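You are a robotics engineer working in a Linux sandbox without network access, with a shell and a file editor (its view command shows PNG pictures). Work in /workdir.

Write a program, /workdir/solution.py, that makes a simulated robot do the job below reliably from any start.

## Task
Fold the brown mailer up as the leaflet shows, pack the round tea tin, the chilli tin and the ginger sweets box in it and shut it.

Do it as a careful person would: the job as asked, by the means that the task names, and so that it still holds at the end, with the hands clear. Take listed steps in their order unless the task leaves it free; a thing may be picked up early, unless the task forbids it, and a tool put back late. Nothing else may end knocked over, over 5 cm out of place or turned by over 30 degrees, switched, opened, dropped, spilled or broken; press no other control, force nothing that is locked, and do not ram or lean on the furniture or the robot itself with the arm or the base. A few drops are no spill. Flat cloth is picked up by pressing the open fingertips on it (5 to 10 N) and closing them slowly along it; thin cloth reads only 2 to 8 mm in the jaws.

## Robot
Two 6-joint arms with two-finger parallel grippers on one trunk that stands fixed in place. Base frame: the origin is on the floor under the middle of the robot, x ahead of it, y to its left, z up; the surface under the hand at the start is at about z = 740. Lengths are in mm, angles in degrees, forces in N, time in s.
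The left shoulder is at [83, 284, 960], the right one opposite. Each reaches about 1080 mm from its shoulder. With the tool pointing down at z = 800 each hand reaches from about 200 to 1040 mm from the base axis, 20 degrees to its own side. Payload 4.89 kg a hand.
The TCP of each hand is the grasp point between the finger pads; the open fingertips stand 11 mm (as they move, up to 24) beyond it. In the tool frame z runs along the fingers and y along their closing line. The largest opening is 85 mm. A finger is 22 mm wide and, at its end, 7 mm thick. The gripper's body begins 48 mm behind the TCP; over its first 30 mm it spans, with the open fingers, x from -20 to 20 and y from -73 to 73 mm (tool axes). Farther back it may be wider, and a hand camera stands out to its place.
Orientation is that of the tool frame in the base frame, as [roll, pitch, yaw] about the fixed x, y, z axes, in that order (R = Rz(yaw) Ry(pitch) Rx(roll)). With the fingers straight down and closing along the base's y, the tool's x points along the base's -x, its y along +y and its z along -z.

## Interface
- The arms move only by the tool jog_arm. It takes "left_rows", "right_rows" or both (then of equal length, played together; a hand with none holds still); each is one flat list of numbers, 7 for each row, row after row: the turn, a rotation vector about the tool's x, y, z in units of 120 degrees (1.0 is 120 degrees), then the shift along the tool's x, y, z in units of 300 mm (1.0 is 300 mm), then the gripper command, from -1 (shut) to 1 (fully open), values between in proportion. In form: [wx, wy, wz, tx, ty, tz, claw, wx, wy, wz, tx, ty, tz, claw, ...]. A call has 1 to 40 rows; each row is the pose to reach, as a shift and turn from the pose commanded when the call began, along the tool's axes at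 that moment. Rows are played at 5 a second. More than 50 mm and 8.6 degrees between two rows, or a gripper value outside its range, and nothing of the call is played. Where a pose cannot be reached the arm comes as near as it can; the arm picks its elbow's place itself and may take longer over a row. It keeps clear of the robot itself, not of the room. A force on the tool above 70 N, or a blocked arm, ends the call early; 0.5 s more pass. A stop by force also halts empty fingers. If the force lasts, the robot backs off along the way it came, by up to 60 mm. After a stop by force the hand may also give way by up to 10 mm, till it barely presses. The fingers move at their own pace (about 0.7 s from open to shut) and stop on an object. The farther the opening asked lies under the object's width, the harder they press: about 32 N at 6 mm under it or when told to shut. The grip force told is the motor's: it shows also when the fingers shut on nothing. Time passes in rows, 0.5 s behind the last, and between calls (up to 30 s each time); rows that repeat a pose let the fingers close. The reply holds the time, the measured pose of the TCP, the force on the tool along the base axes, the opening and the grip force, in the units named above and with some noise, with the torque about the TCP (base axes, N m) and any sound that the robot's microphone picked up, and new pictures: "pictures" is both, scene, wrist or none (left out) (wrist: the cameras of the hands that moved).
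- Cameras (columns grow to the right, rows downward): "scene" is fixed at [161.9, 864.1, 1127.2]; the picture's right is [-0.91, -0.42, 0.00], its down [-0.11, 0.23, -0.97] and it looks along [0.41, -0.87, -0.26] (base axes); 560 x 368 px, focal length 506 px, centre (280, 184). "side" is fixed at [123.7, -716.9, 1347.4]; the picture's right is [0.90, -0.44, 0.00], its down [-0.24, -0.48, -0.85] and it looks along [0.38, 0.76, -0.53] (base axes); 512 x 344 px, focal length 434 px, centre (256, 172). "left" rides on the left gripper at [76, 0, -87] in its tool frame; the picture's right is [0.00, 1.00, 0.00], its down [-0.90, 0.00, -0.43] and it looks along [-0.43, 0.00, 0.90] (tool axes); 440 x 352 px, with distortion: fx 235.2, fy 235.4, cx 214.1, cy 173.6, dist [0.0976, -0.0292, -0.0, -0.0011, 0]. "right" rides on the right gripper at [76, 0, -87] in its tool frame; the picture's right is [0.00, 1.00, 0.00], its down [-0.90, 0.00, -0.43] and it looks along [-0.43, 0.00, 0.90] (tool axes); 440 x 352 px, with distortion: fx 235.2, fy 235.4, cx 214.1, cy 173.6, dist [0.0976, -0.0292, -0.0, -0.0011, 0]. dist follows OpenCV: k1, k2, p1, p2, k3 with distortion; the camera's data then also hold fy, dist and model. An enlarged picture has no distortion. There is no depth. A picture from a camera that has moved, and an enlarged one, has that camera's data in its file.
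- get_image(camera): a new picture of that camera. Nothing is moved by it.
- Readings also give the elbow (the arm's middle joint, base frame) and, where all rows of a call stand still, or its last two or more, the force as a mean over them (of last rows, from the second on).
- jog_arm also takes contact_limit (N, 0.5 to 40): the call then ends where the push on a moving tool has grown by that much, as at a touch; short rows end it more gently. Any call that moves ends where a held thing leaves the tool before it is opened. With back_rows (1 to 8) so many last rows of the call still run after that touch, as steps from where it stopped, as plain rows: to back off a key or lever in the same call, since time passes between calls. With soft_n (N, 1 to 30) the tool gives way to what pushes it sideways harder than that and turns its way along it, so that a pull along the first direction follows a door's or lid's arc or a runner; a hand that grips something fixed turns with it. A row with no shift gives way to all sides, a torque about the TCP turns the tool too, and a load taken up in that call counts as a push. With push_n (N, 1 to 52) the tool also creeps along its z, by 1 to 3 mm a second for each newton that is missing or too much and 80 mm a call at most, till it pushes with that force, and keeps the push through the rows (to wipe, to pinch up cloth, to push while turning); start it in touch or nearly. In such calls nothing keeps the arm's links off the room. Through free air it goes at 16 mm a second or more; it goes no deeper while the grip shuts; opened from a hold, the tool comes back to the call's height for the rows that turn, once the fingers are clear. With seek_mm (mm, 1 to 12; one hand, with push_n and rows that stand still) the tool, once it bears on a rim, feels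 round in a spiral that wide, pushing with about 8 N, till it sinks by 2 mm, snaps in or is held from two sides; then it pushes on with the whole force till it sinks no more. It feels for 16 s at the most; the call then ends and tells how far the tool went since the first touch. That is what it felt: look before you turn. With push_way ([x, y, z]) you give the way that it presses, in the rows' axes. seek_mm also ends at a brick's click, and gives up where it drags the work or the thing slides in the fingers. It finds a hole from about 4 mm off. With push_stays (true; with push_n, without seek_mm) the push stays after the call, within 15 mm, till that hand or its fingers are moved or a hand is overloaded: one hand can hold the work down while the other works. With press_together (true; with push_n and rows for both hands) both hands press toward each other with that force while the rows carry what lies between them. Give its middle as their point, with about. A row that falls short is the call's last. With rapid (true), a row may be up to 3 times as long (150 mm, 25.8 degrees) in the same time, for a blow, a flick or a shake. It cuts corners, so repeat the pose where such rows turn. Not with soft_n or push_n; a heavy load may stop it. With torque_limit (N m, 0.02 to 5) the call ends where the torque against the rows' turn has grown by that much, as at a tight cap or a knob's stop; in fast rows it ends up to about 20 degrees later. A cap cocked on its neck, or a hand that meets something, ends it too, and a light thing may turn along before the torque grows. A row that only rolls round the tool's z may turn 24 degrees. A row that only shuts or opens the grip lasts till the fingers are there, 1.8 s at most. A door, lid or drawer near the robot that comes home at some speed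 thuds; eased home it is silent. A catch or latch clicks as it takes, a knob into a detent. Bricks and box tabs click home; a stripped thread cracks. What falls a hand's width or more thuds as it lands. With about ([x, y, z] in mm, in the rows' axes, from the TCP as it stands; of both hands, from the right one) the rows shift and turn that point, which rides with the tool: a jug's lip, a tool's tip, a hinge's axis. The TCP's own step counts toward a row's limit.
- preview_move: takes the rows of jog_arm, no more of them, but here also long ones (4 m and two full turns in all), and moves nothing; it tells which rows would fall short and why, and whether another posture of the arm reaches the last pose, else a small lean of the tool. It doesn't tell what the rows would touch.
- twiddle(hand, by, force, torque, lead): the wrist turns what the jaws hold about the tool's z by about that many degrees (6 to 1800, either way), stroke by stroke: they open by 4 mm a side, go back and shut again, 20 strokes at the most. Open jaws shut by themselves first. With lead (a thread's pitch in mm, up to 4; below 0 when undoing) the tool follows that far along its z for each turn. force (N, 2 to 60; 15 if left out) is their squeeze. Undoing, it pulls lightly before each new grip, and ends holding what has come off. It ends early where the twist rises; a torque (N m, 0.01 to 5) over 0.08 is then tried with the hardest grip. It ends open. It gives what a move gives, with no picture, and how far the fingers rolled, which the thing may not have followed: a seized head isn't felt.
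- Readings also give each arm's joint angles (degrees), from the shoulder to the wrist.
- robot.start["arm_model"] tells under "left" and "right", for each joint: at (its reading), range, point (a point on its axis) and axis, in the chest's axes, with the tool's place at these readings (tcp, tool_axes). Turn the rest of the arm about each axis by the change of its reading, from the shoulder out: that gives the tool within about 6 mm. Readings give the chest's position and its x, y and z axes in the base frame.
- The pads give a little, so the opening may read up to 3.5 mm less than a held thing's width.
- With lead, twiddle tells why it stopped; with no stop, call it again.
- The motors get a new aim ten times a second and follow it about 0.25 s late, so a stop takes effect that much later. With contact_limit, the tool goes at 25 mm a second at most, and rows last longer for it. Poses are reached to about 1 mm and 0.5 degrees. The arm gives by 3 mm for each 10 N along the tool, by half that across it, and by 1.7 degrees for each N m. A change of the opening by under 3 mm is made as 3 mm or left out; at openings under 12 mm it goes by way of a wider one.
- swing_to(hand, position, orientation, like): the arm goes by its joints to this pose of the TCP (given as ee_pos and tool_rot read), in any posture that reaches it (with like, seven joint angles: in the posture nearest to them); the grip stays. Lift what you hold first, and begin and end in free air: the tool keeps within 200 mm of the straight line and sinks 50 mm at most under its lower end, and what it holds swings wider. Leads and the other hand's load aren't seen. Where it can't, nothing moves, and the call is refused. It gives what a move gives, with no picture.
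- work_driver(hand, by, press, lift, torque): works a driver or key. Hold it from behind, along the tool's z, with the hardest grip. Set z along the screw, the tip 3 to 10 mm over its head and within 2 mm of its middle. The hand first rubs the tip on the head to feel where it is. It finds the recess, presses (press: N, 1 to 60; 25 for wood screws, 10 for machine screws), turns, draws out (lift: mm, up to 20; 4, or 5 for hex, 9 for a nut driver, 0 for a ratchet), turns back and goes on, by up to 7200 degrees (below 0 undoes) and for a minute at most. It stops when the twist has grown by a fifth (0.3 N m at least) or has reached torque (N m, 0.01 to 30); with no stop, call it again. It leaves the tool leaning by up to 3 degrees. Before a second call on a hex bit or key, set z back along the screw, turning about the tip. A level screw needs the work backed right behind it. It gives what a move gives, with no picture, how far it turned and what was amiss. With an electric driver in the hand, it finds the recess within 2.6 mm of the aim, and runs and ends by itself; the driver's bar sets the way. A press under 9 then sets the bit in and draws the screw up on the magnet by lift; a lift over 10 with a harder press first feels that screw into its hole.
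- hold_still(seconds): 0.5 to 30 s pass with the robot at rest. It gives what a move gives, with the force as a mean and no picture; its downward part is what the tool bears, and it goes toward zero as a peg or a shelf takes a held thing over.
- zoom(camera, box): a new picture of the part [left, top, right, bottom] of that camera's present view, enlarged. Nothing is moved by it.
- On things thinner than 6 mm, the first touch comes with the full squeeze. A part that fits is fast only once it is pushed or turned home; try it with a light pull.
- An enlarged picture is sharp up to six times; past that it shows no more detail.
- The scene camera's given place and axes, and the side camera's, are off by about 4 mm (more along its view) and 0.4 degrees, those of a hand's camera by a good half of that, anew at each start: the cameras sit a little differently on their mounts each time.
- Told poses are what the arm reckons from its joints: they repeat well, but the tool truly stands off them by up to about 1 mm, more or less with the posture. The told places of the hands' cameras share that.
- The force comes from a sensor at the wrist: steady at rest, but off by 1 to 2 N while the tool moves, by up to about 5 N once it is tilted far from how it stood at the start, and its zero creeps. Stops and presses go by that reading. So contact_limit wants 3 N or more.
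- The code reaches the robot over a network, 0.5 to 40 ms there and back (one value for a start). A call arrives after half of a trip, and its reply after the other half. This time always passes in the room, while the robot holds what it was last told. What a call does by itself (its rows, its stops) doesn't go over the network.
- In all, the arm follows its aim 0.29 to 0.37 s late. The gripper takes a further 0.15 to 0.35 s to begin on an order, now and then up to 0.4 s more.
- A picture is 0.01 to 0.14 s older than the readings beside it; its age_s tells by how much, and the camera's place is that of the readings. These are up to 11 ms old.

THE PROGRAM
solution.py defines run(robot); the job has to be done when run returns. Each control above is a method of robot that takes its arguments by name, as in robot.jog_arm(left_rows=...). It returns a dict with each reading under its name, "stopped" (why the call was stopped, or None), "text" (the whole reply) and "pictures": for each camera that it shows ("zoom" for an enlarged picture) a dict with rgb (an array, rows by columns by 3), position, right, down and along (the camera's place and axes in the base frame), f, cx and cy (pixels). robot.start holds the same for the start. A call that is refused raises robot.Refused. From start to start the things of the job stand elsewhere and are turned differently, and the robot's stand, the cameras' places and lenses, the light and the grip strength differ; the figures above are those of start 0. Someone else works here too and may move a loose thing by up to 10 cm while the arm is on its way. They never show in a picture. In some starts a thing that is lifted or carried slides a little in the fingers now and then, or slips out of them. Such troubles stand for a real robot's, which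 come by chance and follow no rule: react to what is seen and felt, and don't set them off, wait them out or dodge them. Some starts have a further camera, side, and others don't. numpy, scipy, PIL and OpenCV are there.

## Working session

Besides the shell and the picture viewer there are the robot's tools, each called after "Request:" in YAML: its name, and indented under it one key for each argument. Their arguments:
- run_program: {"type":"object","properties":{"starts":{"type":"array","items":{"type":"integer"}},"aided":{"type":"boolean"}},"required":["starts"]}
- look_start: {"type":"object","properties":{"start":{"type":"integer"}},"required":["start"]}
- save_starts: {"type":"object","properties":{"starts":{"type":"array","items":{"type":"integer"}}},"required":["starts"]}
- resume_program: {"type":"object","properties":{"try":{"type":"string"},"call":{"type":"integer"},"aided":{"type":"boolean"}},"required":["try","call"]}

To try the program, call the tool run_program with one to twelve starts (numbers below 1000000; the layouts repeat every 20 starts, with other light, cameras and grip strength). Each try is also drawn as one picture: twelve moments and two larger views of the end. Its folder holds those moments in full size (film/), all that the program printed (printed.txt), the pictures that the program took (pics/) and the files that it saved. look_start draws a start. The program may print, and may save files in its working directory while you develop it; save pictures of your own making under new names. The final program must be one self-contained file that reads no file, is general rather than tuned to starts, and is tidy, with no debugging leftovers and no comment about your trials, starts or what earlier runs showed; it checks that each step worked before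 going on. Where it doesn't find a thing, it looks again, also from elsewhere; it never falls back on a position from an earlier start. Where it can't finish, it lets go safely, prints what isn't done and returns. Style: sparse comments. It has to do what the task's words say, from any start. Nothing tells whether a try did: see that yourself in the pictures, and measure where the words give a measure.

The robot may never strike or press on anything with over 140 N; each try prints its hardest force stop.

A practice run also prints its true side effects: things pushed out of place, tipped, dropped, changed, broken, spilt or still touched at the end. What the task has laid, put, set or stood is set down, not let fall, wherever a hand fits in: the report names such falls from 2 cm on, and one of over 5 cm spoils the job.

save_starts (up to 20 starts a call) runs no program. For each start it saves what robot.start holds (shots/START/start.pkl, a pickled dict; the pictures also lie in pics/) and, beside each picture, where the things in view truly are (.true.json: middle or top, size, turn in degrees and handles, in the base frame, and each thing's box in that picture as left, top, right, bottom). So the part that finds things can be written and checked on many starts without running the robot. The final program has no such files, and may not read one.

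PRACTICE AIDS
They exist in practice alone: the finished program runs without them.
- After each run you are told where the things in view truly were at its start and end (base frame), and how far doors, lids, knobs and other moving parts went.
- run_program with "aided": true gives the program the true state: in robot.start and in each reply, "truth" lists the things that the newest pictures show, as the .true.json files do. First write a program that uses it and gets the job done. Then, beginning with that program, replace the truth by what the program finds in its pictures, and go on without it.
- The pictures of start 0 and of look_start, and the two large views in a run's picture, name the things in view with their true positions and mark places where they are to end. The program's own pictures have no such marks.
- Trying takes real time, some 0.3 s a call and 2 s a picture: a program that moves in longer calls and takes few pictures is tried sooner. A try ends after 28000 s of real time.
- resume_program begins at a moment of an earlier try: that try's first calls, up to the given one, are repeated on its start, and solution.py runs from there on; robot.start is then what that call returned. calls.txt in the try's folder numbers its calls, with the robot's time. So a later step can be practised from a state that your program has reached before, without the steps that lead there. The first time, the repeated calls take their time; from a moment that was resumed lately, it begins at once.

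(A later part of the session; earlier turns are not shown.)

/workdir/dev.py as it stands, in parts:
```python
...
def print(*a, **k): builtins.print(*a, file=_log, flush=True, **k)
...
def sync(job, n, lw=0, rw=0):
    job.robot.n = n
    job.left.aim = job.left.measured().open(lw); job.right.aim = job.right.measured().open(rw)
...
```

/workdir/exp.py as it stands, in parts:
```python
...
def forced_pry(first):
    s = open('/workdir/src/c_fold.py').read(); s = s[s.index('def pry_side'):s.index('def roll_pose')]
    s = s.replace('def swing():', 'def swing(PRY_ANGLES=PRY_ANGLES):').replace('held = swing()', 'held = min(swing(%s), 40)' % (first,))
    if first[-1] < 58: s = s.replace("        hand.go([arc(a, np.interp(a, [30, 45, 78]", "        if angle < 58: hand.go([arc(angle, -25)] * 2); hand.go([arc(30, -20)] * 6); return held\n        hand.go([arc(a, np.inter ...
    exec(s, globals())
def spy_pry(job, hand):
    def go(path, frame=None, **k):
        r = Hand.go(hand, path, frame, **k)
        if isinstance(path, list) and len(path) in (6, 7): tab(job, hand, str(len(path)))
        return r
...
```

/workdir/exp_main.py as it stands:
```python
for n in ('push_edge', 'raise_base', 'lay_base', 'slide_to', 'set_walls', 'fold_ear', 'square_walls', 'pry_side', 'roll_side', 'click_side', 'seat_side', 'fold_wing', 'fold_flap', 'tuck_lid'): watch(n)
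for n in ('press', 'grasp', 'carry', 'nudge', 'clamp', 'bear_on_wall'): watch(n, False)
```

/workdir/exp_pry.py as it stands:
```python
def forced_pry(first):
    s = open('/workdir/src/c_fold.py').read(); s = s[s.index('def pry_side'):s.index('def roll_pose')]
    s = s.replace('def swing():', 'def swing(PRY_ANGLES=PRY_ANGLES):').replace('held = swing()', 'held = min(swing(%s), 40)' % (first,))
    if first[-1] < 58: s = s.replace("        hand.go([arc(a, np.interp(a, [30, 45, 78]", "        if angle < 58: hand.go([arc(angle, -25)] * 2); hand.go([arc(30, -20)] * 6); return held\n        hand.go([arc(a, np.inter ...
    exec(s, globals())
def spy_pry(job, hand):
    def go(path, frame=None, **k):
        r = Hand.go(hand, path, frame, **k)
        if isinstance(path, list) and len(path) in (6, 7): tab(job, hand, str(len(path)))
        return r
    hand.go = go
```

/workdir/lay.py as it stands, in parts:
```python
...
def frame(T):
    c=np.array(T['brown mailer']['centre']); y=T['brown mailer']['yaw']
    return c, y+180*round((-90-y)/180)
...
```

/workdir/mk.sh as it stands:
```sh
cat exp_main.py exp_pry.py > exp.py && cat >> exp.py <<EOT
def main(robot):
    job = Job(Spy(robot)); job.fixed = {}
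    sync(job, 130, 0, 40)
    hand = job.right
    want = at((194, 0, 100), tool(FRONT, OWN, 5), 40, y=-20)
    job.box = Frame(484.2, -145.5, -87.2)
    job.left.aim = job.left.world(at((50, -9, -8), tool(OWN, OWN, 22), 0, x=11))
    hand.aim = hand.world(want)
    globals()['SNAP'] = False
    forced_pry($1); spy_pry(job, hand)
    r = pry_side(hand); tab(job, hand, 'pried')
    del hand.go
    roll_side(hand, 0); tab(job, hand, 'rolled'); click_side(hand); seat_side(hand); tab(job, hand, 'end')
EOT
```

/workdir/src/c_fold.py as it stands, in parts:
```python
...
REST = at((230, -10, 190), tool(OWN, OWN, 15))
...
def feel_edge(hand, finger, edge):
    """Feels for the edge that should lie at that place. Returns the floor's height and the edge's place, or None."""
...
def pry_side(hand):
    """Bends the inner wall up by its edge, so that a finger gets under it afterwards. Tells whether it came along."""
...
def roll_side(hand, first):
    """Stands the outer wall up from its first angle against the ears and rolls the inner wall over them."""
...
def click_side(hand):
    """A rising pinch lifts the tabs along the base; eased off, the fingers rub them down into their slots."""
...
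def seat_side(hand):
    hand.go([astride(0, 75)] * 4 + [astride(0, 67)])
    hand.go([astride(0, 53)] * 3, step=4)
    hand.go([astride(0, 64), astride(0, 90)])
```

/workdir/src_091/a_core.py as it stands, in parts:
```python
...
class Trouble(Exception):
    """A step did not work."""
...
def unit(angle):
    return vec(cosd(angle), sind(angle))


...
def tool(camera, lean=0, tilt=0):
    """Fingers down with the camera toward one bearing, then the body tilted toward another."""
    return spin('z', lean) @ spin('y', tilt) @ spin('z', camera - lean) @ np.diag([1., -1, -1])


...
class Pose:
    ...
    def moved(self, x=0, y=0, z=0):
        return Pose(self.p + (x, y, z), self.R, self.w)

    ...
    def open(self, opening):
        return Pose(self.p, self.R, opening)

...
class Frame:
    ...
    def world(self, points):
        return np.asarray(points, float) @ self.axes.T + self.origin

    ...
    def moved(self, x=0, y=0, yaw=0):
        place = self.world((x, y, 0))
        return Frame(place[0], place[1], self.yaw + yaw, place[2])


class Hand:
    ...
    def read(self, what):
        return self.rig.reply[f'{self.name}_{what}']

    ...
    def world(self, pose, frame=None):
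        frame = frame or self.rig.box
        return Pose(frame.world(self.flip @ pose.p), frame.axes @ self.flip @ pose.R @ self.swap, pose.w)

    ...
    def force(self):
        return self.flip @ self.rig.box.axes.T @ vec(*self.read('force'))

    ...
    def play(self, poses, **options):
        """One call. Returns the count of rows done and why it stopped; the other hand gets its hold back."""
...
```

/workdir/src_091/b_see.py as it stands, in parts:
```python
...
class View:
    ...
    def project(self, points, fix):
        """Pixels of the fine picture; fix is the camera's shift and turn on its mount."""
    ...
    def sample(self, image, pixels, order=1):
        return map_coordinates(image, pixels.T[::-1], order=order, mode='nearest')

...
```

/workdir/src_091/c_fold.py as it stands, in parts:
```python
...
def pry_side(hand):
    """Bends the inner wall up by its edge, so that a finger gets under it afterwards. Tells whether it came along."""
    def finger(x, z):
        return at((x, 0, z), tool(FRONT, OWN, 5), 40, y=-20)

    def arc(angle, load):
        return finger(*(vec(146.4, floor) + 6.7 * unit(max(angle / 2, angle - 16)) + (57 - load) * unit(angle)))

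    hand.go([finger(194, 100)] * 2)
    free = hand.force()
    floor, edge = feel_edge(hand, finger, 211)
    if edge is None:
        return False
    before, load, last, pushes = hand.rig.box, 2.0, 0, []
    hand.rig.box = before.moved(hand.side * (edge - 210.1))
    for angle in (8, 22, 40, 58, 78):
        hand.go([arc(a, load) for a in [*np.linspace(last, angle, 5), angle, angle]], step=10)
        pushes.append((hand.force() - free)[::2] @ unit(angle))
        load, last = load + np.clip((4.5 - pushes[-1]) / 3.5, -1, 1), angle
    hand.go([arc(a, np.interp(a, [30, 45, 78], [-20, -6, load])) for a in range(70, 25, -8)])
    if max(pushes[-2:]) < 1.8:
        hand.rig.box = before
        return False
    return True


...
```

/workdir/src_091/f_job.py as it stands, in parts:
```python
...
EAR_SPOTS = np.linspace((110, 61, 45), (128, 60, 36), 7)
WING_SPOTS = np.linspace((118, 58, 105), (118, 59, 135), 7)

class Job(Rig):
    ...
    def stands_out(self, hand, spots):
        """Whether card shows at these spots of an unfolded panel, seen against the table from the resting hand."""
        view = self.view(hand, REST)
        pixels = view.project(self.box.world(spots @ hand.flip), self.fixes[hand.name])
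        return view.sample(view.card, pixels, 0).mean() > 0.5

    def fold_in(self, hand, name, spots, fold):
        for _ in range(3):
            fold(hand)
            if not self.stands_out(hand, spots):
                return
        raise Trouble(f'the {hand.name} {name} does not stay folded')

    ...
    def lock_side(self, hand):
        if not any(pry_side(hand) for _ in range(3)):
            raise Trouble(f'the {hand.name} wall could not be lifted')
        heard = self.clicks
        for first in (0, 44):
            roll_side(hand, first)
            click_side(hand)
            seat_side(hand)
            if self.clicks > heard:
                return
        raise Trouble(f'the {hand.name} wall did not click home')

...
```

Request:
resume_program:
  try: "091_start200"
  call: 130
  aided: true

```text
start 200: the program ran to its end; ended at 482 s after 47 calls; force stops 0; side effects: parcel is still touched; picture: runs/095_start200/film.png
truly, at the start (base frame, mm): brown mailer middle [385.0, -141.0, 741.0], turned -62.0 degrees; round tea tin middle [375.0, 140.0, 751.0], turned -87.0 degrees; brown mailer inside top [388.0, -139.0, 743.0], turned -62.0 degrees; chilli tin middle [497.0, 220.0, 752.0], turned 73.0 degrees; ginger sweets box middle [599.0, 159.0, 750.0], turned -26.0 degrees; mailer leaflet middle [784.0, -208.0, 873.0], turned -99.0 degrees; brown mailer left lid wing middle [485.0, 24.0, 741.0], turned to 0.0 degrees (shut 90.0, open 0.0); brown mailer tuck flap middle [600.0, -27.0, 741.0], turned to -0.0 degrees (shut 90.0, open 0.0); brown mailer right lid wing middle [578.0, -150.0, 741.0], turned to 0.0 degrees (shut 90.0, open 0.0); brown mailer right back ear middle [509.0, -199.0, 741.0], turned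 to 0.0 degrees (shut 90.0, open 0.0); brown mailer lid middle [531.0, -64.0, 741.0], turned to -0.0 degrees (shut 90.0, open 0.0); brown mailer left back ear middle [406.0, -7.0, 741.0], turned to 0.0 degrees (shut 90.0, open 0.0); brown mailer right inner wall middle [471.0, -303.0, 741.0], turned to 0.0 degrees (shut 90.0, open 0.0); brown mailer right wall top middle [456.0, -275.0, 741.0], turned to 0.0 degrees (shut 90.0, open 0.0); brown mailer right outer wall middle [440.0, -246.0, 741.0], turned to -0.0 degrees (shut 90.0, open 0.0); brown mailer back wall middle [459.0, -102.0, 741.0], turned to -0.0 degrees (shut 90.0, open 0.0)
truly, at the end (base frame, mm): brown mailer middle [488.0, -147.0, 741.0], turned -87.0 degrees; round tea tin middle [410.0, 189.0, 751.0], turned -87.0 degrees; brown mailer inside top [492.0, -146.0, 743.0], turned -87.0 degrees; chilli tin middle [497.0, 220.0, 752.0], turned 73.0 degrees; ginger sweets box middle [641.0, 230.0, 750.0], turned 0.0 degrees; brown mailer left front ear middle [452.0, -64.0, 770.0], turned to 91.4 degrees (shut 90.0, open 0.0); brown mailer right wall top middle [492.0, -232.0, 801.0], turned to 88.6 degrees (shut 90.0, open 0.0); brown mailer left back ear middle [515.0, -60.0, 770.0], turned to 88.7 degrees (shut 90.0, open 0.0); brown mailer front wall middle [433.0, -149.0, 771.0], turned to 88.0 degrees (shut 90.0, open 0.0); brown mailer right lid wing middle [551.0, -242.0, 853.0], turned to 0.0 degrees (shut 90.0, open 0.0); brown mailer left outer wall middle [482.0, -29.0, 742.0], turned to 0.6 degrees (shut 90.0, open 0.0); brown mailer back wall middle [543.0, -144.0, 771.0], turned to 88.0 degrees (shut 90.0, open 0.0); brown mailer right inner wall middle [491.0, -228.0, 772.0], turned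 to 90.7 degrees (shut 90.0, open 0.0); brown mailer right outer wall middle [492.0, -235.0, 771.0], turned to 89.5 degrees (shut 90.0, open 0.0); brown mailer right front ear middle [460.0, -233.0, 770.0], turned to 89.5 degrees (shut 90.0, open 0.0); brown mailer right back ear middle [523.0, -230.0, 770.0], turned to 89.4 degrees (shut 90.0, open 0.0)
truly, parts that move: brown mailer left lid wing turns from 90 (shut) to 0 (open) degrees: 0 at the start, 0 to 0.6 on the way, 0.6 at the end; brown mailer tuck flap turns from 90 (shut) to 0 (open) degrees: -0 at the start, -0 to -0 on the way, -0 at the end; brown mailer right lid wing turns from 90 (shut) to 0 (open) degrees: 0 at the start, 0 to 0 on the way, 0 at the end; brown mailer right back ear turns from 90 (shut) to 0 (open) degrees: 0 at the start, 0 to 91.4 on the way, 89.4 at the end; brown mailer lid turns from 90 (shut) to 0 (open) degrees: -0 at the start, -0.8 to -0 on the way, -0.8 at the end; brown mailer left back ear turns from 90 (shut) to 0 (open) degrees: 0 at the start, 0 to 88.8 on the way, 88.7 at the end; brown mailer right inner wall turns from 90 (shut) to 0 (open) degrees: 0 at the start, -0.1 to 109.1 on the way, 90.7 at the end; brown mailer right wall top turns from 90 (shut) to 0 (open) degrees: 0 at the start, 0 to 98.5 on the way, 88.6 at the end
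```

```bash
cd /workdir && ./L; bash mk.sh "(0,8,22,40,58,78)"
```

```text
/workdir/runs/095_start200
   feel [0.0 0.0 -1.0] 3.8
   feel [-1.0 0.0 0.0] 6.4
7              o 0.6 t 3.2 i 3.1 tab [213.2 9.7] tip [189.4 -0.2 9.8] F [5.6 0.7 -0.1] w 40.8 box [0.2 2.7] tilt 0 clicks 0
7              o 2.3 t 8.3 i 8.1 tab [210.4 24.3] tip [186.5 -0.4 24.0] F [5.4 -0.5 0.3] w 40.8 box [0.2 2.7] tilt 0 clicks 0
7              o 2.1 t 19.1 i 15.8 tab [201.2 42.0] tip [177.4 -0.3 40.9] F [5.1 0.8 1.3] w 40.8 box [0.2 2.7] tilt 0 clicks 0
6              o -0.0 t 3.5 i 0.9 tab [213.5 6.5] tip [199.8 -0.4 41.9] F [-0.4 -0.2 0.1] w 40.1 box [0.2 2.7] tilt 0 clicks 0
7              o 0.0 t 6.7 i 3.6 tab [212.7 13.0] tip [189.2 -0.2 9.9] F [3.7 -1.2 -0.3] w 40.8 box [0.2 2.7] tilt 0 clicks 0
7              o 0.7 t 13.1 i 9.9 tab [208.5 27.8] tip [185.0 0.1 24.0] F [5.2 -1.2 0.4] w 40.8 box [0.2 2.7] tilt 0 clicks 0
7              o 2.2 t 21.5 i 16.6 tab [198.9 45.1] tip [176.4 0.2 40.5] F [4.8 0.5 1.2] w 40.8 box [-0.8 2.8] tilt 0 clicks 0
7              o 5.9 t 36.1 i 16.6 tab [183.1 63.0] tip [161.3 0.3 54.0] F [2.3 0.2 0.6] w 40.5 box [-0.8 2.8] tilt 0 clicks 0
7              o 9.4 t 52.6 i 15.8 tab [162.3 75.5] tip [141.3 0.1 61.3] F [1.5 0.4 -0.3] w 40.5 box [-0.8 2.8] tilt 0 clicks 0
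6              o -0.0 t 23.6 i 4.8 tab [206.0 32.6] tip [199.8 -0.5 41.8] F [-0.6 -0.1 0.0] w 40.1 box [-0.8 2.8] tilt 0 clicks 0
pried          o -0.0 t 23.6 i 4.8 tab [206.0 32.6] tip [199.8 -0.5 41.8] F [-0.6 -0.1 0.0] w 40.1 box [-0.8 2.8] tilt 0 clicks 0
[168] roll_side r | r [74.3 -4.0 16.6] F[0.7 -0.0 2.9] w30
rolled         o 90.4 t 98.5 i 56.0 tab [55.6 5.7] tip [74.3 -4.0 16.6] F [0.7 -0.0 2.9] w 29.6 box [-0.8 3.8] tilt 0 clicks 0
  [172] ['heard: click, click']
[173] click_side r | r [84.7 -4.1 75.0] F[-0.5 0.0 -0.4] w30
[176] seat_side r | r [84.6 -3.4 90.4] F[-0.1 -0.4 -0.1] w0
end            o 89.5 t 88.6 i 90.7 tab [80.6 1.3] tip [84.6 -3.4 90.4] F [-0.1 -0.4 -0.1] w 0.0 box [0.2 3.7] tilt 0 clicks 2
```

Request:
resume_program:
  try: "091_start200"
  call: 130
  aided: true

```text
start 200: the program ran to its end; ended at 490 s after 50 calls; force stops 0; side effects: parcel is still touched; picture: runs/096_start200/film.png
truly, at the start (base frame, mm): brown mailer middle [385.0, -141.0, 741.0], turned -62.0 degrees; round tea tin middle [375.0, 140.0, 751.0], turned -87.0 degrees; brown mailer inside top [388.0, -139.0, 743.0], turned -62.0 degrees; chilli tin middle [497.0, 220.0, 752.0], turned 73.0 degrees; ginger sweets box middle [599.0, 159.0, 750.0], turned -26.0 degrees; mailer leaflet middle [784.0, -208.0, 873.0], turned -99.0 degrees; brown mailer left lid wing middle [485.0, 24.0, 741.0], turned to 0.0 degrees (shut 90.0, open 0.0); brown mailer tuck flap middle [600.0, -27.0, 741.0], turned to -0.0 degrees (shut 90.0, open 0.0); brown mailer right lid wing middle [578.0, -150.0, 741.0], turned to 0.0 degrees (shut 90.0, open 0.0); brown mailer right back ear middle [509.0, -199.0, 741.0], turned to 0.0 degrees (shut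 90.0, open 0.0); brown mailer lid middle [531.0, -64.0, 741.0], turned to -0.0 degrees (shut 90.0, open 0.0); brown mailer left back ear middle [406.0, -7.0, 741.0], turned to 0.0 degrees (shut 90.0, open 0.0); brown mailer right inner wall middle [471.0, -303.0, 741.0], turned to 0.0 degrees (shut 90.0, open 0.0); brown mailer right wall top middle [456.0, -275.0, 741.0], turned to 0.0 degrees (shut 90.0, open 0.0); brown mailer right outer wall middle [440.0, -246.0, 741.0], turned to -0.0 degrees (shut 90.0, open 0.0); brown mailer back wall middle [459.0, -102.0, 741.0], turned to -0.0 degrees (shut 90.0, open 0.0)
truly, at the end (base frame, mm): brown mailer middle [488.0, -147.0, 741.0], turned -87.0 degrees; round tea tin middle [410.0, 189.0, 751.0], turned -87.0 degrees; brown mailer inside top [492.0, -146.0, 743.0], turned -87.0 degrees; chilli tin middle [497.0, 220.0, 752.0], turned 73.0 degrees; ginger sweets box middle [641.0, 230.0, 750.0], turned 0.0 degrees; brown mailer left front ear middle [452.0, -64.0, 770.0], turned to 91.4 degrees (shut 90.0, open 0.0); brown mailer right wall top middle [492.0, -232.0, 801.0], turned to 88.5 degrees (shut 90.0, open 0.0); brown mailer left back ear middle [515.0, -60.0, 770.0], turned to 88.7 degrees (shut 90.0, open 0.0); brown mailer front wall middle [433.0, -150.0, 771.0], turned to 88.0 degrees (shut 90.0, open 0.0); brown mailer right lid wing middle [552.0, -242.0, 853.0], turned to 0.0 degrees (shut 90.0, open 0.0); brown mailer left outer wall middle [482.0, -29.0, 742.0], turned to 0.6 degrees (shut 90.0, open 0.0); brown mailer back wall middle [543.0, -144.0, 771.0], turned to 88.0 degrees (shut 90.0, open 0.0); brown mailer right inner wall middle [492.0, -228.0, 772.0], turned to 90.8 degrees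 (shut 90.0, open 0.0); brown mailer right outer wall middle [493.0, -235.0, 771.0], turned to 89.5 degrees (shut 90.0, open 0.0); brown mailer right front ear middle [461.0, -233.0, 770.0], turned to 89.5 degrees (shut 90.0, open 0.0); brown mailer right back ear middle [524.0, -230.0, 770.0], turned to 89.5 degrees (shut 90.0, open 0.0)
truly, parts that move: brown mailer left lid wing turns from 90 (shut) to 0 (open) degrees: 0 at the start, 0 to 0.6 on the way, 0.6 at the end; brown mailer tuck flap turns from 90 (shut) to 0 (open) degrees: -0 at the start, -0 to -0 on the way, -0 at the end; brown mailer right lid wing turns from 90 (shut) to 0 (open) degrees: 0 at the start, 0 to 0 on the way, 0 at the end; brown mailer right back ear turns from 90 (shut) to 0 (open) degrees: 0 at the start, 0 to 90.1 on the way, 89.5 at the end; brown mailer lid turns from 90 (shut) to 0 (open) degrees: -0 at the start, -0.8 to -0 on the way, -0.8 at the end; brown mailer left back ear turns from 90 (shut) to 0 (open) degrees: 0 at the start, 0 to 88.8 on the way, 88.7 at the end; brown mailer right inner wall turns from 90 (shut) to 0 (open) degrees: 0 at the start, -0.7 to 109.2 on the way, 90.8 at the end; brown mailer right wall top turns from 90 (shut) to 0 (open) degrees: 0 at the start, 0 to 98.6 on the way, 88.5 at the end
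```

```bash
cd /workdir && ./L
```

```text
/workdir/runs/096_start200
   feel [0.0 0.0 -1.0] 3.8
   feel [-1.0 0.0 0.0] 6.4
7              o 0.4 t 3.4 i 3.4 tab [213.2 9.8] tip [189.3 -0.3 9.9] F [6.2 0.1 -0.1] w 40.8 box [0.2 2.7] tilt 0 clicks 0
7              o 2.7 t 8.1 i 7.9 tab [210.4 24.7] tip [186.3 -0.6 24.1] F [5.7 -0.3 0.6] w 40.8 box [0.2 2.7] tilt 0 clicks 0
7              o 1.1 t 21.1 i 15.5 tab [200.7 41.7] tip [177.1 -0.2 40.4] F [5.0 0.2 1.2] w 40.8 box [0.2 2.7] tilt 0 clicks 0
7              o 0.0 t 39.4 i 16.4 tab [186.0 55.1] tip [161.8 0.1 55.0] F [2.7 -0.1 1.1] w 40.5 box [0.2 2.7] tilt 0 clicks 0
7              o -0.0 t 59.0 i 16.8 tab [165.4 65.1] tip [141.8 -0.1 63.9] F [2.8 -1.1 4.4] w 40.5 box [0.2 2.7] tilt 0 clicks 0
6              o 0.0 t 26.5 i 3.6 tab [204.9 34.4] tip [199.5 -0.5 41.6] F [-0.4 -0.2 -0.3] w 40.1 box [0.2 2.7] tilt 0 clicks 0
7              o -0.0 t 9.9 i 0.8 tab [212.6 13.7] tip [188.6 -0.0 10.2] F [5.1 -1.9 0.4] w 40.8 box [-0.8 3.8] tilt 0 clicks 0
7              o -0.0 t 19.9 i 4.0 tab [208.2 28.0] tip [185.0 0.0 23.8] F [2.2 -0.1 0.6] w 40.5 box [-0.8 3.8] tilt 0 clicks 0
7              o 1.1 t 33.3 i 8.2 tab [196.8 46.8] tip [174.7 -0.3 40.1] F [1.3 -0.2 -0.1] w 40.5 box [-0.8 3.8] tilt 0 clicks 0
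7              o 3.4 t 44.6 i 11.7 tab [181.8 61.5] tip [160.4 -0.2 52.4] F [1.2 0.1 0.1] w 40.5 box [-0.8 3.8] tilt 0 clicks 0
7              o 7.4 t 56.0 i 15.0 tab [161.8 73.6] tip [140.8 -0.4 59.8] F [1.2 -0.8 -0.1] w 40.5 box [-0.8 3.8] tilt 0 clicks 0
6              o -0.0 t 24.3 i 4.6 tab [205.7 33.1] tip [199.3 -0.2 42.3] F [-0.6 -0.4 0.1] w 40.1 box [-0.8 3.8] tilt 0 clicks 0
pried          o -0.0 t 24.3 i 4.6 tab [205.7 33.1] tip [199.3 -0.2 42.3] F [-0.6 -0.4 0.1] w 40.1 box [-0.8 3.8] tilt 0 clicks 0
[171] roll_side r | r [74.3 -3.8 16.9] F[0.6 0.2 2.9] w30
rolled         o 90.3 t 98.6 i 55.6 tab [55.4 5.9] tip [74.3 -3.8 16.9] F [0.6 0.2 2.9] w 29.6 box [-0.8 3.8] tilt 0 clicks 0
  [175] ['heard: click, click']
[176] click_side r | r [84.2 -4.0 75.0] F[-0.6 -0.1 -0.4] w30
[179] seat_side r | r [84.2 -3.4 90.5] F[-0.4 0.1 -0.2] w0
end            o 89.5 t 88.5 i 90.8 tab [80.6 1.3] tip [84.2 -3.4 90.5] F [-0.4 0.1 -0.2] w 0.0 box [0.2 3.7] tilt 0 clicks 2
```

```bash
cd /workdir && grep -h -A1 "pry_side [rl] ->" runs/0[6-8]*/log.txt | grep -v '^--$' | awk '/pry_side/{r=$3" "$5} /</{print r, $0}' | grep -oE "^[rl] (True|False)|[RL](top|inner|outer) -?[0-9]+" | tr '\n' ' ' | sed 's/ \([rl] \(True\|False\)\)/\n\1/g' | sort | uniq -c | sort -k2,3 -k1nr | head -70
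```

```text
      1 Rinner 5 Rtop 26 Linner 5 Ltop 27 Rinner 7 Rtop 28 Linner 6 Ltop 26 Rinner 5 Rtop 26 Linner 21 Ltop 9 Rinner 6 Rtop 26 Linner 6 Ltop 26 Rinner 7 Rtop 28 Linner 4 Ltop 27 Rinner 6 Rtop 26 Linner 6 Ltop 24 Rinner 3 Rtop 27 Linner 7 Ltop 25 Rinner 4 Rtop 28 Linner 5 Ltop 26 Rinner 6 Rtop 29 Linner 6 Ltop 24 Rinner 6 Rtop 29 Linner 8 Ltop 24 Rinner 6 Rtop 26 Linner 5 Ltop 26 Rtop 29 Linner 7 Ltop 24 Rinner 6 Rtop 28 Linner 4 Ltop 27 Rinner 6 Rtop 28 Linner 7 Ltop 24 Rinner 5 Rtop 28 Linner 8 Ltop 24 Rinner 4 Rtop 27 Linner 6 Ltop 25 Rinner 4 Rtop 27 Linner 21 Ltop 5 Rinner 4 Rtop 29 Linner 4 Ltop 27 Rinner 3 Rtop 27 Linner 26 Ltop 8 Rinner 6 Rtop 28 Linner 15 Ltop 7 Rinner 4 Rtop 27 Linner 4 Ltop 26 Rinner 5 Rtop 26 Linner 6 Ltop 27 Rinner 5 Rtop 26 Linner 5 Ltop 27 Rinner 4 Rtop 29 Linner 11 Ltop 19 
```

```bash
cd /workdir && cp src_091/c_fold.py src/c_fold.py && python3 - <<'EOF'
p='src/c_fold.py'; s=open(p).read()
a=s.index("def pry_side"); b=s.index("def roll_pose")
s=s[:a]+'''def pry_side(hand, frame):
    """Bends the inner wall up by its edge, so that a finger gets under it afterwards."""
    def finger(x, z):
        return at((x, 0, z), tool(FRONT, OWN, 5), 40, y=-20)

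    def arc(angle, load):
        return finger(*(vec(146.4, floor) + 6.7 * unit(max(angle / 2, angle - 16)) + (57 - load) * unit(angle)))

    hand.rig.box = frame
    hand.go([finger(194, 100)] * 2)
    free = hand.force()
    floor, edge = feel_edge(hand, finger, 211)
    if edge is None:
        return
    hand.rig.box, load, last = frame.moved(hand.side * (edge - 210.1)), 2.0, 0
    for angle in (8, 22, 40, 58, 78):
        hand.go([arc(a, load) for a in [*np.linspace(last, angle, 5), angle, angle]], step=10)
        push = (hand.force() - free)[::2] @ unit(angle)
        load, last = load + np.clip((4.5 - push) / 3.5, -1, 1), angle
    hand.go([arc(a, np.interp(a, [30, 45, 78], [-20, -6, load])) for a in range(70, 25, -8)])


'''+s[b:]
open(p,'w').write(s)
p='src/f_job.py'; s=open(p).read()
s=s.replace("""        if not any(pry_side(hand) for _ in range(3)):
            raise Trouble(f'the {hand.name} wall could not be lifted')
""","""        self.fold_in(hand, 'inner wall', SIDE_SPOTS, partial(pry_side, frame=self.box))
""")
s=s.replace("WING_SPOTS = ","SIDE_SPOTS = np.linspace((194, -30, 0), (194, 30, 0), 7)\nWING_SPOTS = ",1)
open(p,'w').write(s)
EOF
cat exp_main.py > exp.py && cat >> exp.py <<'EOF'
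def profile(job, hand):
    view = job.view(hand, REST); o = []
    for x in range(180, 216, 3):
        px = view.project(job.box.world(np.linspace((x, -30, 0), (x, 30, 0), 7) @ hand.flip), job.fixes[hand.name])
        o.append('%d:%.1f' % (x, view.sample(view.card, px, 0).mean()))
    print('   ', *o); stands_out(job, hand, SIDE_SPOTS)
def cut_pry(hand, frame, angles):
    s = open('/workdir/src/c_fold.py').read(); s = s[s.index('def pry_side'):s.index('def roll_pose')]
    s = s.replace('def pry_side', 'def cut').replace('(8, 22, 40, 58, 78)', repr(angles))
    s = s[:s.index("    hand.go([arc(a, np.interp(a, [30, 45, 78]")] + "    hand.go([arc(angle, -25)] * 2)\n"
    exec(s, globals()); cut(hand, frame)
def main(robot):
    job = Job(Spy(robot)); job.fixed = {}
    sync(job, 130, 0, 40)
    hand = job.right
    want = at((194, 0, 100), tool(FRONT, OWN, 5), 40, y=-20)
    job.box = frame = Frame(484.2, -145.5, -87.2)
    job.left.aim = job.left.world(at((50, -9, -8), tool(OWN, OWN, 22), 0, x=11))
    hand.aim = hand.world(want)
    globals()['SNAP'] = False
    profile(job, hand)
    cut_pry(hand, frame, (8, 22, 40, 50)); profile(job, hand); tab(job, hand, 'cut')
    cut_pry(hand, frame, (8, 22, 40, 58)); profile(job, hand); tab(job, hand, 'cut')
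    pry_side(hand, frame); profile(job, hand); tab(job, hand, 'pried')
    roll_side(hand, 0); tab(job, hand, 'rolled'); click_side(hand); seat_side(hand); tab(job, hand, 'end')
EOF
```

```text
(no output)
```

Request:
resume_program:
  try: "091_start200"
  call: 130
  aided: true

```text
start 200: the program crashed; ended at 453 s after 29 calls; force stops 0; side effects: parcel is still touched; picture: runs/097_start200/film.png
truly, at the start (base frame, mm): brown mailer middle [385.0, -141.0, 741.0], turned -62.0 degrees; round tea tin middle [375.0, 140.0, 751.0], turned -87.0 degrees; brown mailer inside top [388.0, -139.0, 743.0], turned -62.0 degrees; chilli tin middle [497.0, 220.0, 752.0], turned 73.0 degrees; ginger sweets box middle [599.0, 159.0, 750.0], turned -26.0 degrees; mailer leaflet middle [784.0, -208.0, 873.0], turned -99.0 degrees; brown mailer left lid wing middle [485.0, 24.0, 741.0], turned to 0.0 degrees (shut 90.0, open 0.0); brown mailer tuck flap middle [600.0, -27.0, 741.0], turned to -0.0 degrees (shut 90.0, open 0.0); brown mailer right lid wing middle [578.0, -150.0, 741.0], turned to 0.0 degrees (shut 90.0, open 0.0); brown mailer right back ear middle [509.0, -199.0, 741.0], turned to 0.0 degrees (shut 90.0, open 0.0); brown mailer lid middle [531.0, -64.0, 741.0], turned to -0.0 degrees (shut 90.0, open 0.0); brown mailer left back ear middle [406.0, -7.0, 741.0], turned to 0.0 degrees (shut 90.0, open 0.0); brown mailer right inner wall middle [471.0, -303.0, 741.0], turned to 0.0 degrees (shut 90.0, open 0.0); brown mailer right wall top middle [456.0, -275.0, 741.0], turned to 0.0 degrees (shut 90.0, open 0.0); brown mailer right outer wall middle [440.0, -246.0, 741.0], turned to -0.0 degrees (shut 90.0, open 0.0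); brown mailer back wall middle [459.0, -102.0, 741.0], turned to -0.0 degrees (shut 90.0, open 0.0)
truly, at the end (base frame, mm): brown mailer middle [487.0, -147.0, 741.0], turned -87.0 degrees; round tea tin middle [410.0, 189.0, 751.0], turned -87.0 degrees; brown mailer inside top [491.0, -146.0, 743.0], turned -87.0 degrees; chilli tin middle [497.0, 220.0, 752.0], turned 73.0 degrees; ginger sweets box middle [641.0, 230.0, 750.0], turned 0.0 degrees; brown mailer left front ear middle [452.0, -64.0, 771.0], turned to 91.4 degrees (shut 90.0, open 0.0); brown mailer left back ear middle [515.0, -60.0, 771.0], turned to 88.8 degrees (shut 90.0, open 0.0); brown mailer front wall middle [432.0, -149.0, 771.0], turned to 87.3 degrees (shut 90.0, open 0.0); brown mailer left outer wall middle [482.0, -29.0, 742.0], turned to 0.1 degrees (shut 90.0, open 0.0); brown mailer back wall middle [543.0, -144.0, 771.0], turned to 86.2 degrees (shut 90.0, open 0.0); brown mailer left wall top middle [480.0, 4.0, 742.0], turned to -0.7 degrees (shut 90.0, open 0.0); brown mailer lid middle [549.0, -144.0, 853.0], turned to -0.8 degrees (shut 90.0, open 0.0); brown mailer left lid wing middle [544.0, -45.0, 853.0], turned to 0.6 degrees (shut 90.0, open 0.0); brown mailer right front ear middle [460.0, -231.0, 771.0], turned to 94.1 degrees (shut 90.0, open 0.0); brown mailer left inner wall middle [479.0, 36.0, 742.0], turned to 0.6 degrees (shut 90.0, open 0.0); brown mailer right back ear middle [524.0, -230.0, 771.0], turned to 88.4 degrees (shut 90.0, open 0.0)
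truly, parts that move: brown mailer left lid wing turns from 90 (shut) to 0 (open) degrees: 0 at the start, 0 to 0.6 on the way, 0.6 at the end; brown mailer tuck flap turns from 90 (shut) to 0 (open) degrees: -0 at the start, -0 to -0 on the way, -0 at the end; brown mailer right lid wing turns from 90 (shut) to 0 (open) degrees: 0 at the start, 0 to 0 on the way, 0 at the end; brown mailer right back ear turns from 90 (shut) to 0 (open) degrees: 0 at the start, 0 to 88.5 on the way, 88.4 at the end; brown mailer lid turns from 90 (shut) to 0 (open) degrees: -0 at the start, -0.8 to -0 on the way, -0.8 at the end; brown mailer left back ear turns from 90 (shut) to 0 (open) degrees: 0 at the start, 0 to 88.8 on the way, 88.8 at the end; brown mailer right inner wall turns from 90 (shut) to 0 (open) degrees: 0 at the start, -0.1 to 17.7 on the way, 2.6 at the end; brown mailer right wall top turns from 90 (shut) to 0 (open) degrees: 0 at the start, 0 to 31.9 on the way, 9.8 at the end
Traceback (most recent call last):
  File "solution.py", line 10, in run
    g['main'](robot)
    ~~~~~~~~~^^^^^^^
  File "exp.py", line 25, in main
    cut_pry(hand, frame, (8, 22, 40, 50)); profile(job, hand); tab(job, hand, 'cut')
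                                                               ~~~^^^^^^^^^^^^^^^^^^
  File "dev.py", line 105, in tab
    T = dict(job.robot.truth, **T); o, t, i = [T[n]['now'] for n in need]
                                               ~^^^
KeyError: 'brown mailer right outer wall'
```

```bash
cd /workdir && ./L; cat M; ./M 097 2 1
```

```text
/workdir/runs/097_start200
    180:1.0 183:1.0 186:1.0 189:1.0 192:1.0 195:1.0 198:1.0 201:1.0 204:1.0 207:1.0 210:0.6 213:0.0
   stands_out r card 1.00 table 0.00 inside 1
   feel [0.0 0.0 -1.0] 3.8
   feel [-1.0 0.0 0.0] 6.3
    180:1.0 183:1.0 186:1.0 189:1.0 192:1.0 195:1.0 198:1.0 201:0.4 204:0.0 207:0.0 210:0.0 213:0.0
   stands_out r card 1.00 table 0.00 inside 1
#!/bin/bash
# M run cols scale [patterns]
d=$(ls -d /workdir/runs/$1* | tail -1); c=$2; s=$3; shift; shift; shift
if [ $# = 0 ]; then f=$(ls $d/s/*); else f=""; for p in "$@"; do f="$f $(ls $d/s/*$p*)"; done; fi
python3 /workdir/mont.py /workdir/v/m.png $c $s $f
```

```bash
cd /workdir && sed -i "s/o, t, i = \[T\[n\]\['now'\] for n in need\]/o, t, i = [T.get(n, {'now': np.nan})['now'] for n in need]/" dev.py && grep -c "np.nan" dev.py
```

```text
1
```

Request:
resume_program:
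  try: "091_start200"
  call: 130
  aided: true

```text
start 200: the program ran to its end; ended at 557 s after 93 calls; force stops 0; side effects: parcel is still touched; picture: runs/098_start200/film.png
truly, at the start (base frame, mm): brown mailer middle [385.0, -141.0, 741.0], turned -62.0 degrees; round tea tin middle [375.0, 140.0, 751.0], turned -87.0 degrees; brown mailer inside top [388.0, -139.0, 743.0], turned -62.0 degrees; chilli tin middle [497.0, 220.0, 752.0], turned 73.0 degrees; ginger sweets box middle [599.0, 159.0, 750.0], turned -26.0 degrees; mailer leaflet middle [784.0, -208.0, 873.0], turned -99.0 degrees; brown mailer left lid wing middle [485.0, 24.0, 741.0], turned to 0.0 degrees (shut 90.0, open 0.0); brown mailer tuck flap middle [600.0, -27.0, 741.0], turned to -0.0 degrees (shut 90.0, open 0.0); brown mailer right lid wing middle [578.0, -150.0, 741.0], turned to 0.0 degrees (shut 90.0, open 0.0); brown mailer right back ear middle [509.0, -199.0, 741.0], turned to 0.0 degrees (shut 90.0, open 0.0); brown mailer lid middle [531.0, -64.0, 741.0], turned to -0.0 degrees (shut 90.0, open 0.0); brown mailer left back ear middle [406.0, -7.0, 741.0], turned to 0.0 degrees (shut 90.0, open 0.0); brown mailer right inner wall middle [471.0, -303.0, 741.0], turned to 0.0 degrees (shut 90.0, open 0.0); brown mailer right wall top middle [456.0, -275.0, 741.0], turned to 0.0 degrees (shut 90.0, open 0.0); brown mailer right outer wall middle [440.0, -246.0, 741.0], turned to -0.0 degrees (shut 90.0, open 0.0); brown mailer back wall middle [459.0, -102.0, 741.0], turned to -0.0 degrees (shut 90.0, open 0.0)
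truly, at the end (base frame, mm): brown mailer middle [488.0, -147.0, 741.0], turned -87.0 degrees; round tea tin middle [410.0, 189.0, 751.0], turned -87.0 degrees; brown mailer inside top [492.0, -146.0, 743.0], turned -87.0 degrees; chilli tin middle [497.0, 220.0, 752.0], turned 73.0 degrees; ginger sweets box middle [641.0, 230.0, 750.0], turned 0.0 degrees; brown mailer left front ear middle [452.0, -64.0, 770.0], turned to 91.3 degrees (shut 90.0, open 0.0); brown mailer right wall top middle [492.0, -232.0, 800.0], turned to 90.8 degrees (shut 90.0, open 0.0); brown mailer left back ear middle [515.0, -60.0, 770.0], turned to 88.7 degrees (shut 90.0, open 0.0); brown mailer front wall middle [433.0, -149.0, 771.0], turned to 88.0 degrees (shut 90.0, open 0.0); brown mailer right lid wing middle [551.0, -242.0, 853.0], turned to 0.0 degrees (shut 90.0, open 0.0); brown mailer left outer wall middle [482.0, -29.0, 742.0], turned to 0.5 degrees (shut 90.0, open 0.0); brown mailer back wall middle [543.0, -144.0, 771.0], turned to 88.0 degrees (shut 90.0, open 0.0); brown mailer right inner wall middle [492.0, -228.0, 771.0], turned to 88.5 degrees (shut 90.0, open 0.0); brown mailer right outer wall middle [492.0, -235.0, 771.0], turned to 89.5 degrees (shut 90.0, open 0.0); brown mailer right front ear middle [461.0, -233.0, 770.0], turned to 89.4 degrees (shut 90.0, open 0.0); brown mailer right back ear middle [523.0, -230.0, 770.0], turned to 89.4 degrees (shut 90.0, open 0.0)
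truly, parts that move: brown mailer left lid wing turns from 90 (shut) to 0 (open) degrees: 0 at the start, 0 to 0.6 on the way, 0.5 at the end; brown mailer tuck flap turns from 90 (shut) to 0 (open) degrees: -0 at the start, -0 to -0 on the way, -0 at the end; brown mailer right lid wing turns from 90 (shut) to 0 (open) degrees: 0 at the start, 0 to 0 on the way, 0 at the end; brown mailer right back ear turns from 90 (shut) to 0 (open) degrees: 0 at the start, 0 to 91.6 on the way, 89.4 at the end; brown mailer lid turns from 90 (shut) to 0 (open) degrees: -0 at the start, -0.8 to -0 on the way, -0.7 at the end; brown mailer left back ear turns from 90 (shut) to 0 (open) degrees: 0 at the start, 0 to 88.8 on the way, 88.7 at the end; brown mailer right inner wall turns from 90 (shut) to 0 (open) degrees: 0 at the start, -1.5 to 108.9 on the way, 88.5 at the end; brown mailer right wall top turns from 90 (shut) to 0 (open) degrees: 0 at the start, 0 to 98.7 on the way, 90.8 at the end
```

```bash
cd /workdir && ./L; ./M 098 2 1
```

```text
/workdir/runs/098_start200
    180:1.0 183:1.0 186:1.0 189:1.0 192:1.0 195:1.0 198:1.0 201:1.0 204:1.0 207:1.0 210:0.4 213:0.0
   stands_out r card 1.00 table 0.00 inside 1
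   feel [0.0 0.0 -1.0] 3.8
   feel [-1.0 0.0 0.0] 6.5
    180:1.0 183:1.0 186:1.0 189:1.0 192:1.0 195:1.0 198:1.0 201:0.6 204:0.0 207:0.0 210:0.0 213:0.0
   stands_out r card 1.00 table 0.00 inside 1
cut            o nan t nan i nan tab [nan nan] tip [230.0 -10.0 189.7] F [-0.8 -0.6 -0.7] w 0.0 box [0.2 2.7] tilt 0 clicks 0
   feel [0.0 0.0 -1.0] 4.0
   feel [-1.0 0.0 0.0] 7.0
    180:1.0 183:1.0 186:1.0 189:1.0 192:1.0 195:1.0 198:0.3 201:0.0 204:0.0 207:0.0 210:0.0 213:0.0
   stands_out r card 1.00 table 0.00 inside 1
cut            o nan t nan i nan tab [nan nan] tip [229.8 -10.6 189.9] F [-1.0 -0.2 -0.7] w 0.0 box [-0.3 3.8] tilt 0 clicks 0
   feel [0.0 0.0 -1.0] 4.2
   feel [-1.0 0.0 0.0] 6.6
[204] pry_side r | r [199.7 -0.4 42.4] F[-1.1 -0.1 -0.5] w39
    180:1.0 183:1.0 186:0.4 189:0.0 192:0.0 195:0.0 198:0.0 201:0.0 204:0.0 207:0.0 210:0.0 213:0.0
   stands_out r card 0.00 table 0.00 inside 1
pried          o nan t nan i nan tab [nan nan] tip [229.7 -10.5 190.1] F [-1.2 -0.0 -0.7] w 0.0 box [-0.6 3.8] tilt 0 clicks 0
[214] roll_side r | r [74.6 -3.9 16.0] F[0.5 0.5 2.4] w30
rolled         o 90.4 t 98.7 i 56.1 tab [55.9 5.5] tip [74.6 -3.9 16.0] F [0.5 0.5 2.4] w 29.6 box [-0.6 3.8] tilt 0 clicks 0
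  [218] ['heard: click, click']
[219] click_side r | r [84.3 -4.3 74.3] F[-0.7 0.3 -0.6] w30
[222] seat_side r | r [84.5 -4.0 88.9] F[-0.9 -0.2 -0.7] w0
end            o 89.5 t 90.8 i 88.5 tab [80.6 1.1] tip [84.5 -4.0 88.9] F [-0.9 -0.2 -0.7] w 0.0 box [0.4 3.7] tilt 0 clicks 2
```

View /workdir/v/m.png

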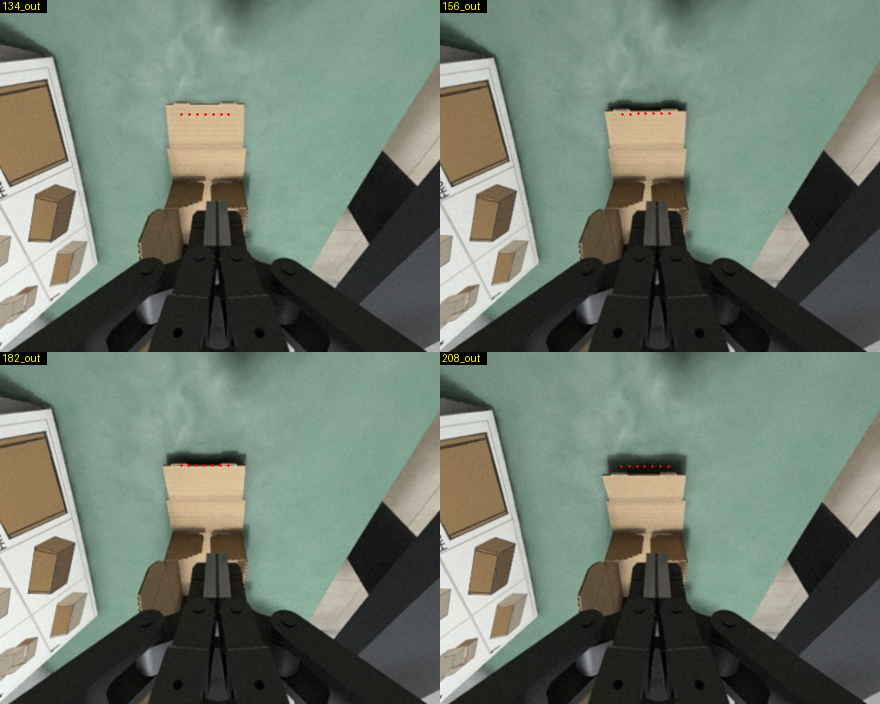

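```bash
cd /workdir && cat exp_main.py > exp.py && cat >> exp.py <<'EOF'
_so = Job.stands_out
def so(job, hand, spots):
    if spots is SIDE_SPOTS:
        view = job.view(hand, REST); o = []
        for x in range(180, 216, 3):
            px = view.project(job.box.world(np.linspace((x, -30, 0), (x, 30, 0), 7) @ hand.flip), job.fixes[hand.name])
            o.append('%.1f' % view.sample(view.card, px, 0).mean())
        print('   PROFILE', hand.name[0], *o)
    return _so(job, hand, spots)
Job.stands_out = so
def main(robot):
    globals()['SNAP'] = False
    play(robot)
EOF
sed -n 1,60p src/b_see.py
```

```text
# Right half of the blank. Panel: parent, a point of its crease, the crease's axis, outline.
EAR = [(85, 57), (134.7, 57), (134.7, 94.7), (110, 108.7), (85, 110.7)]
PANELS = {
    'base': (None, (0, 0), (1, 0), [(0, -54), (88, -54), (88, 54), (0, 54)]),
    'front': ('base', (0, -54), (-1, 0), [(0, -54), (85, -54), (85, -112.7), (10.5, -112.7), (7, -105), (0, -102)]),
    'back': ('base', (0, 54), (1, 0), [(0, 54), (85, 54), (85, 113), (0, 113)]),
    'front_ear': ('front', (85, 0), (0, -1), [(x, -y) for x, y in EAR]),
    'back_ear': ('back', (85, 0), (0, -1), EAR),
    'outer': ('base', (88, 0), (0, -1), [(88, -55.3), (147.3, -55.3), (147.3, 55.3), (88, 55.3)]),
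    'top': ('outer', (147.3, 0), (0, -1), [(147.3, -52), (154, -52), (154, 52), (147.3, 52)]),
    'inner': ('top', (154, 0), (0, -1), [(154, -51), (211, -48.3), (211, 48.3), (154, 51)]),
    'lid': ('back', (0, 113), (1, 0), [(0, 113), (77, 113), (77, 217.3), (0, 217.3)]),
    'wing': ('lid', (77, 0), (0, -1), [(77, 116), (105, 130), (126.7, 160), (126.7, 193.5), (77, 210.5)]),
    'flap': ('lid', (0, 217.3), (1, 0), [(0, 217.3), (72.3, 217.3), (72.3, 255), (60, 270), (0, 270)]),
}
FLAT = {}
WALLS = dict(front=84, back=85)
TRAY = dict(front=90, back=90, front_ear=90, back_ear=90, outer=90, top=90, inner=90)
AJAR = dict(TRAY, lid=52, wing=90, flap=46)
SHUT = dict(TRAY, lid=90, wing=90, flap=90)


def panels(folds):
    placed, shapes = {None: (np.eye(3), np.zeros(3))}, {}
    for name, (parent, point, axis, outline) in PANELS.items():
        R0, t0 = placed[parent]
        R, point = Rotation.from_rotvec(vec(*axis, 0) * folds.get(name, 0), degrees=True).as_matrix(), vec(*point, 1.5)
        R, t = placed[name] = R0 @ R, t0 + R0 @ (point - R @ point)
        half = np.c_[outline, np.full(len(outline), 1.5)] @ R.T + t
        shapes[name, 1], shapes[name, -1] = half, half * (-1, 1, 1)
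    return shapes


def edge_points(polygons, spacing=4):
    return np.vstack([np.linspace(a, b, int(np.linalg.norm(b - a) / spacing) + 1, endpoint=False)
                      for polygon in polygons for a, b in zip(polygon, np.roll(polygon, -1, 0))])


def distance_to(mask):
    return cv2.distanceTransform((~mask).astype(np.uint8), cv2.DIST_L2, cv2.DIST_MASK_PRECISE)


def grown(mask, size):
    return cv2.dilate(mask.astype(np.uint8), np.ones((size, size), np.uint8)) > 0


class View:
    """A picture with its pixels sorted into table, card and the goods' colours."""
    FINE = 2

    def __init__(self, camera, picture):
        self.camera, self.picture = camera, picture
        self.axes = np.array([picture[k] for k in ('right', 'down', 'along')], float)
        rgb = cv2.GaussianBlur(np.float32(picture['rgb']), (0, 0), 0.7)
        rgb = cv2.resize(rgb, None, fx=self.FINE, fy=self.FINE, interpolation=cv2.INTER_LINEAR) + 1
        self.size = rgb.shape[:2]
        glare, self.light = rgb[..., 0] > 248, rgb[..., 0]
        green = (rgb[..., 1] > 1.06 * rgb[..., 0]) & (rgb[..., 1] > 1.04 * rgb[..., 2]) & (rgb[..., 1] > 60) & (rgb[..., 1] < 245)
```

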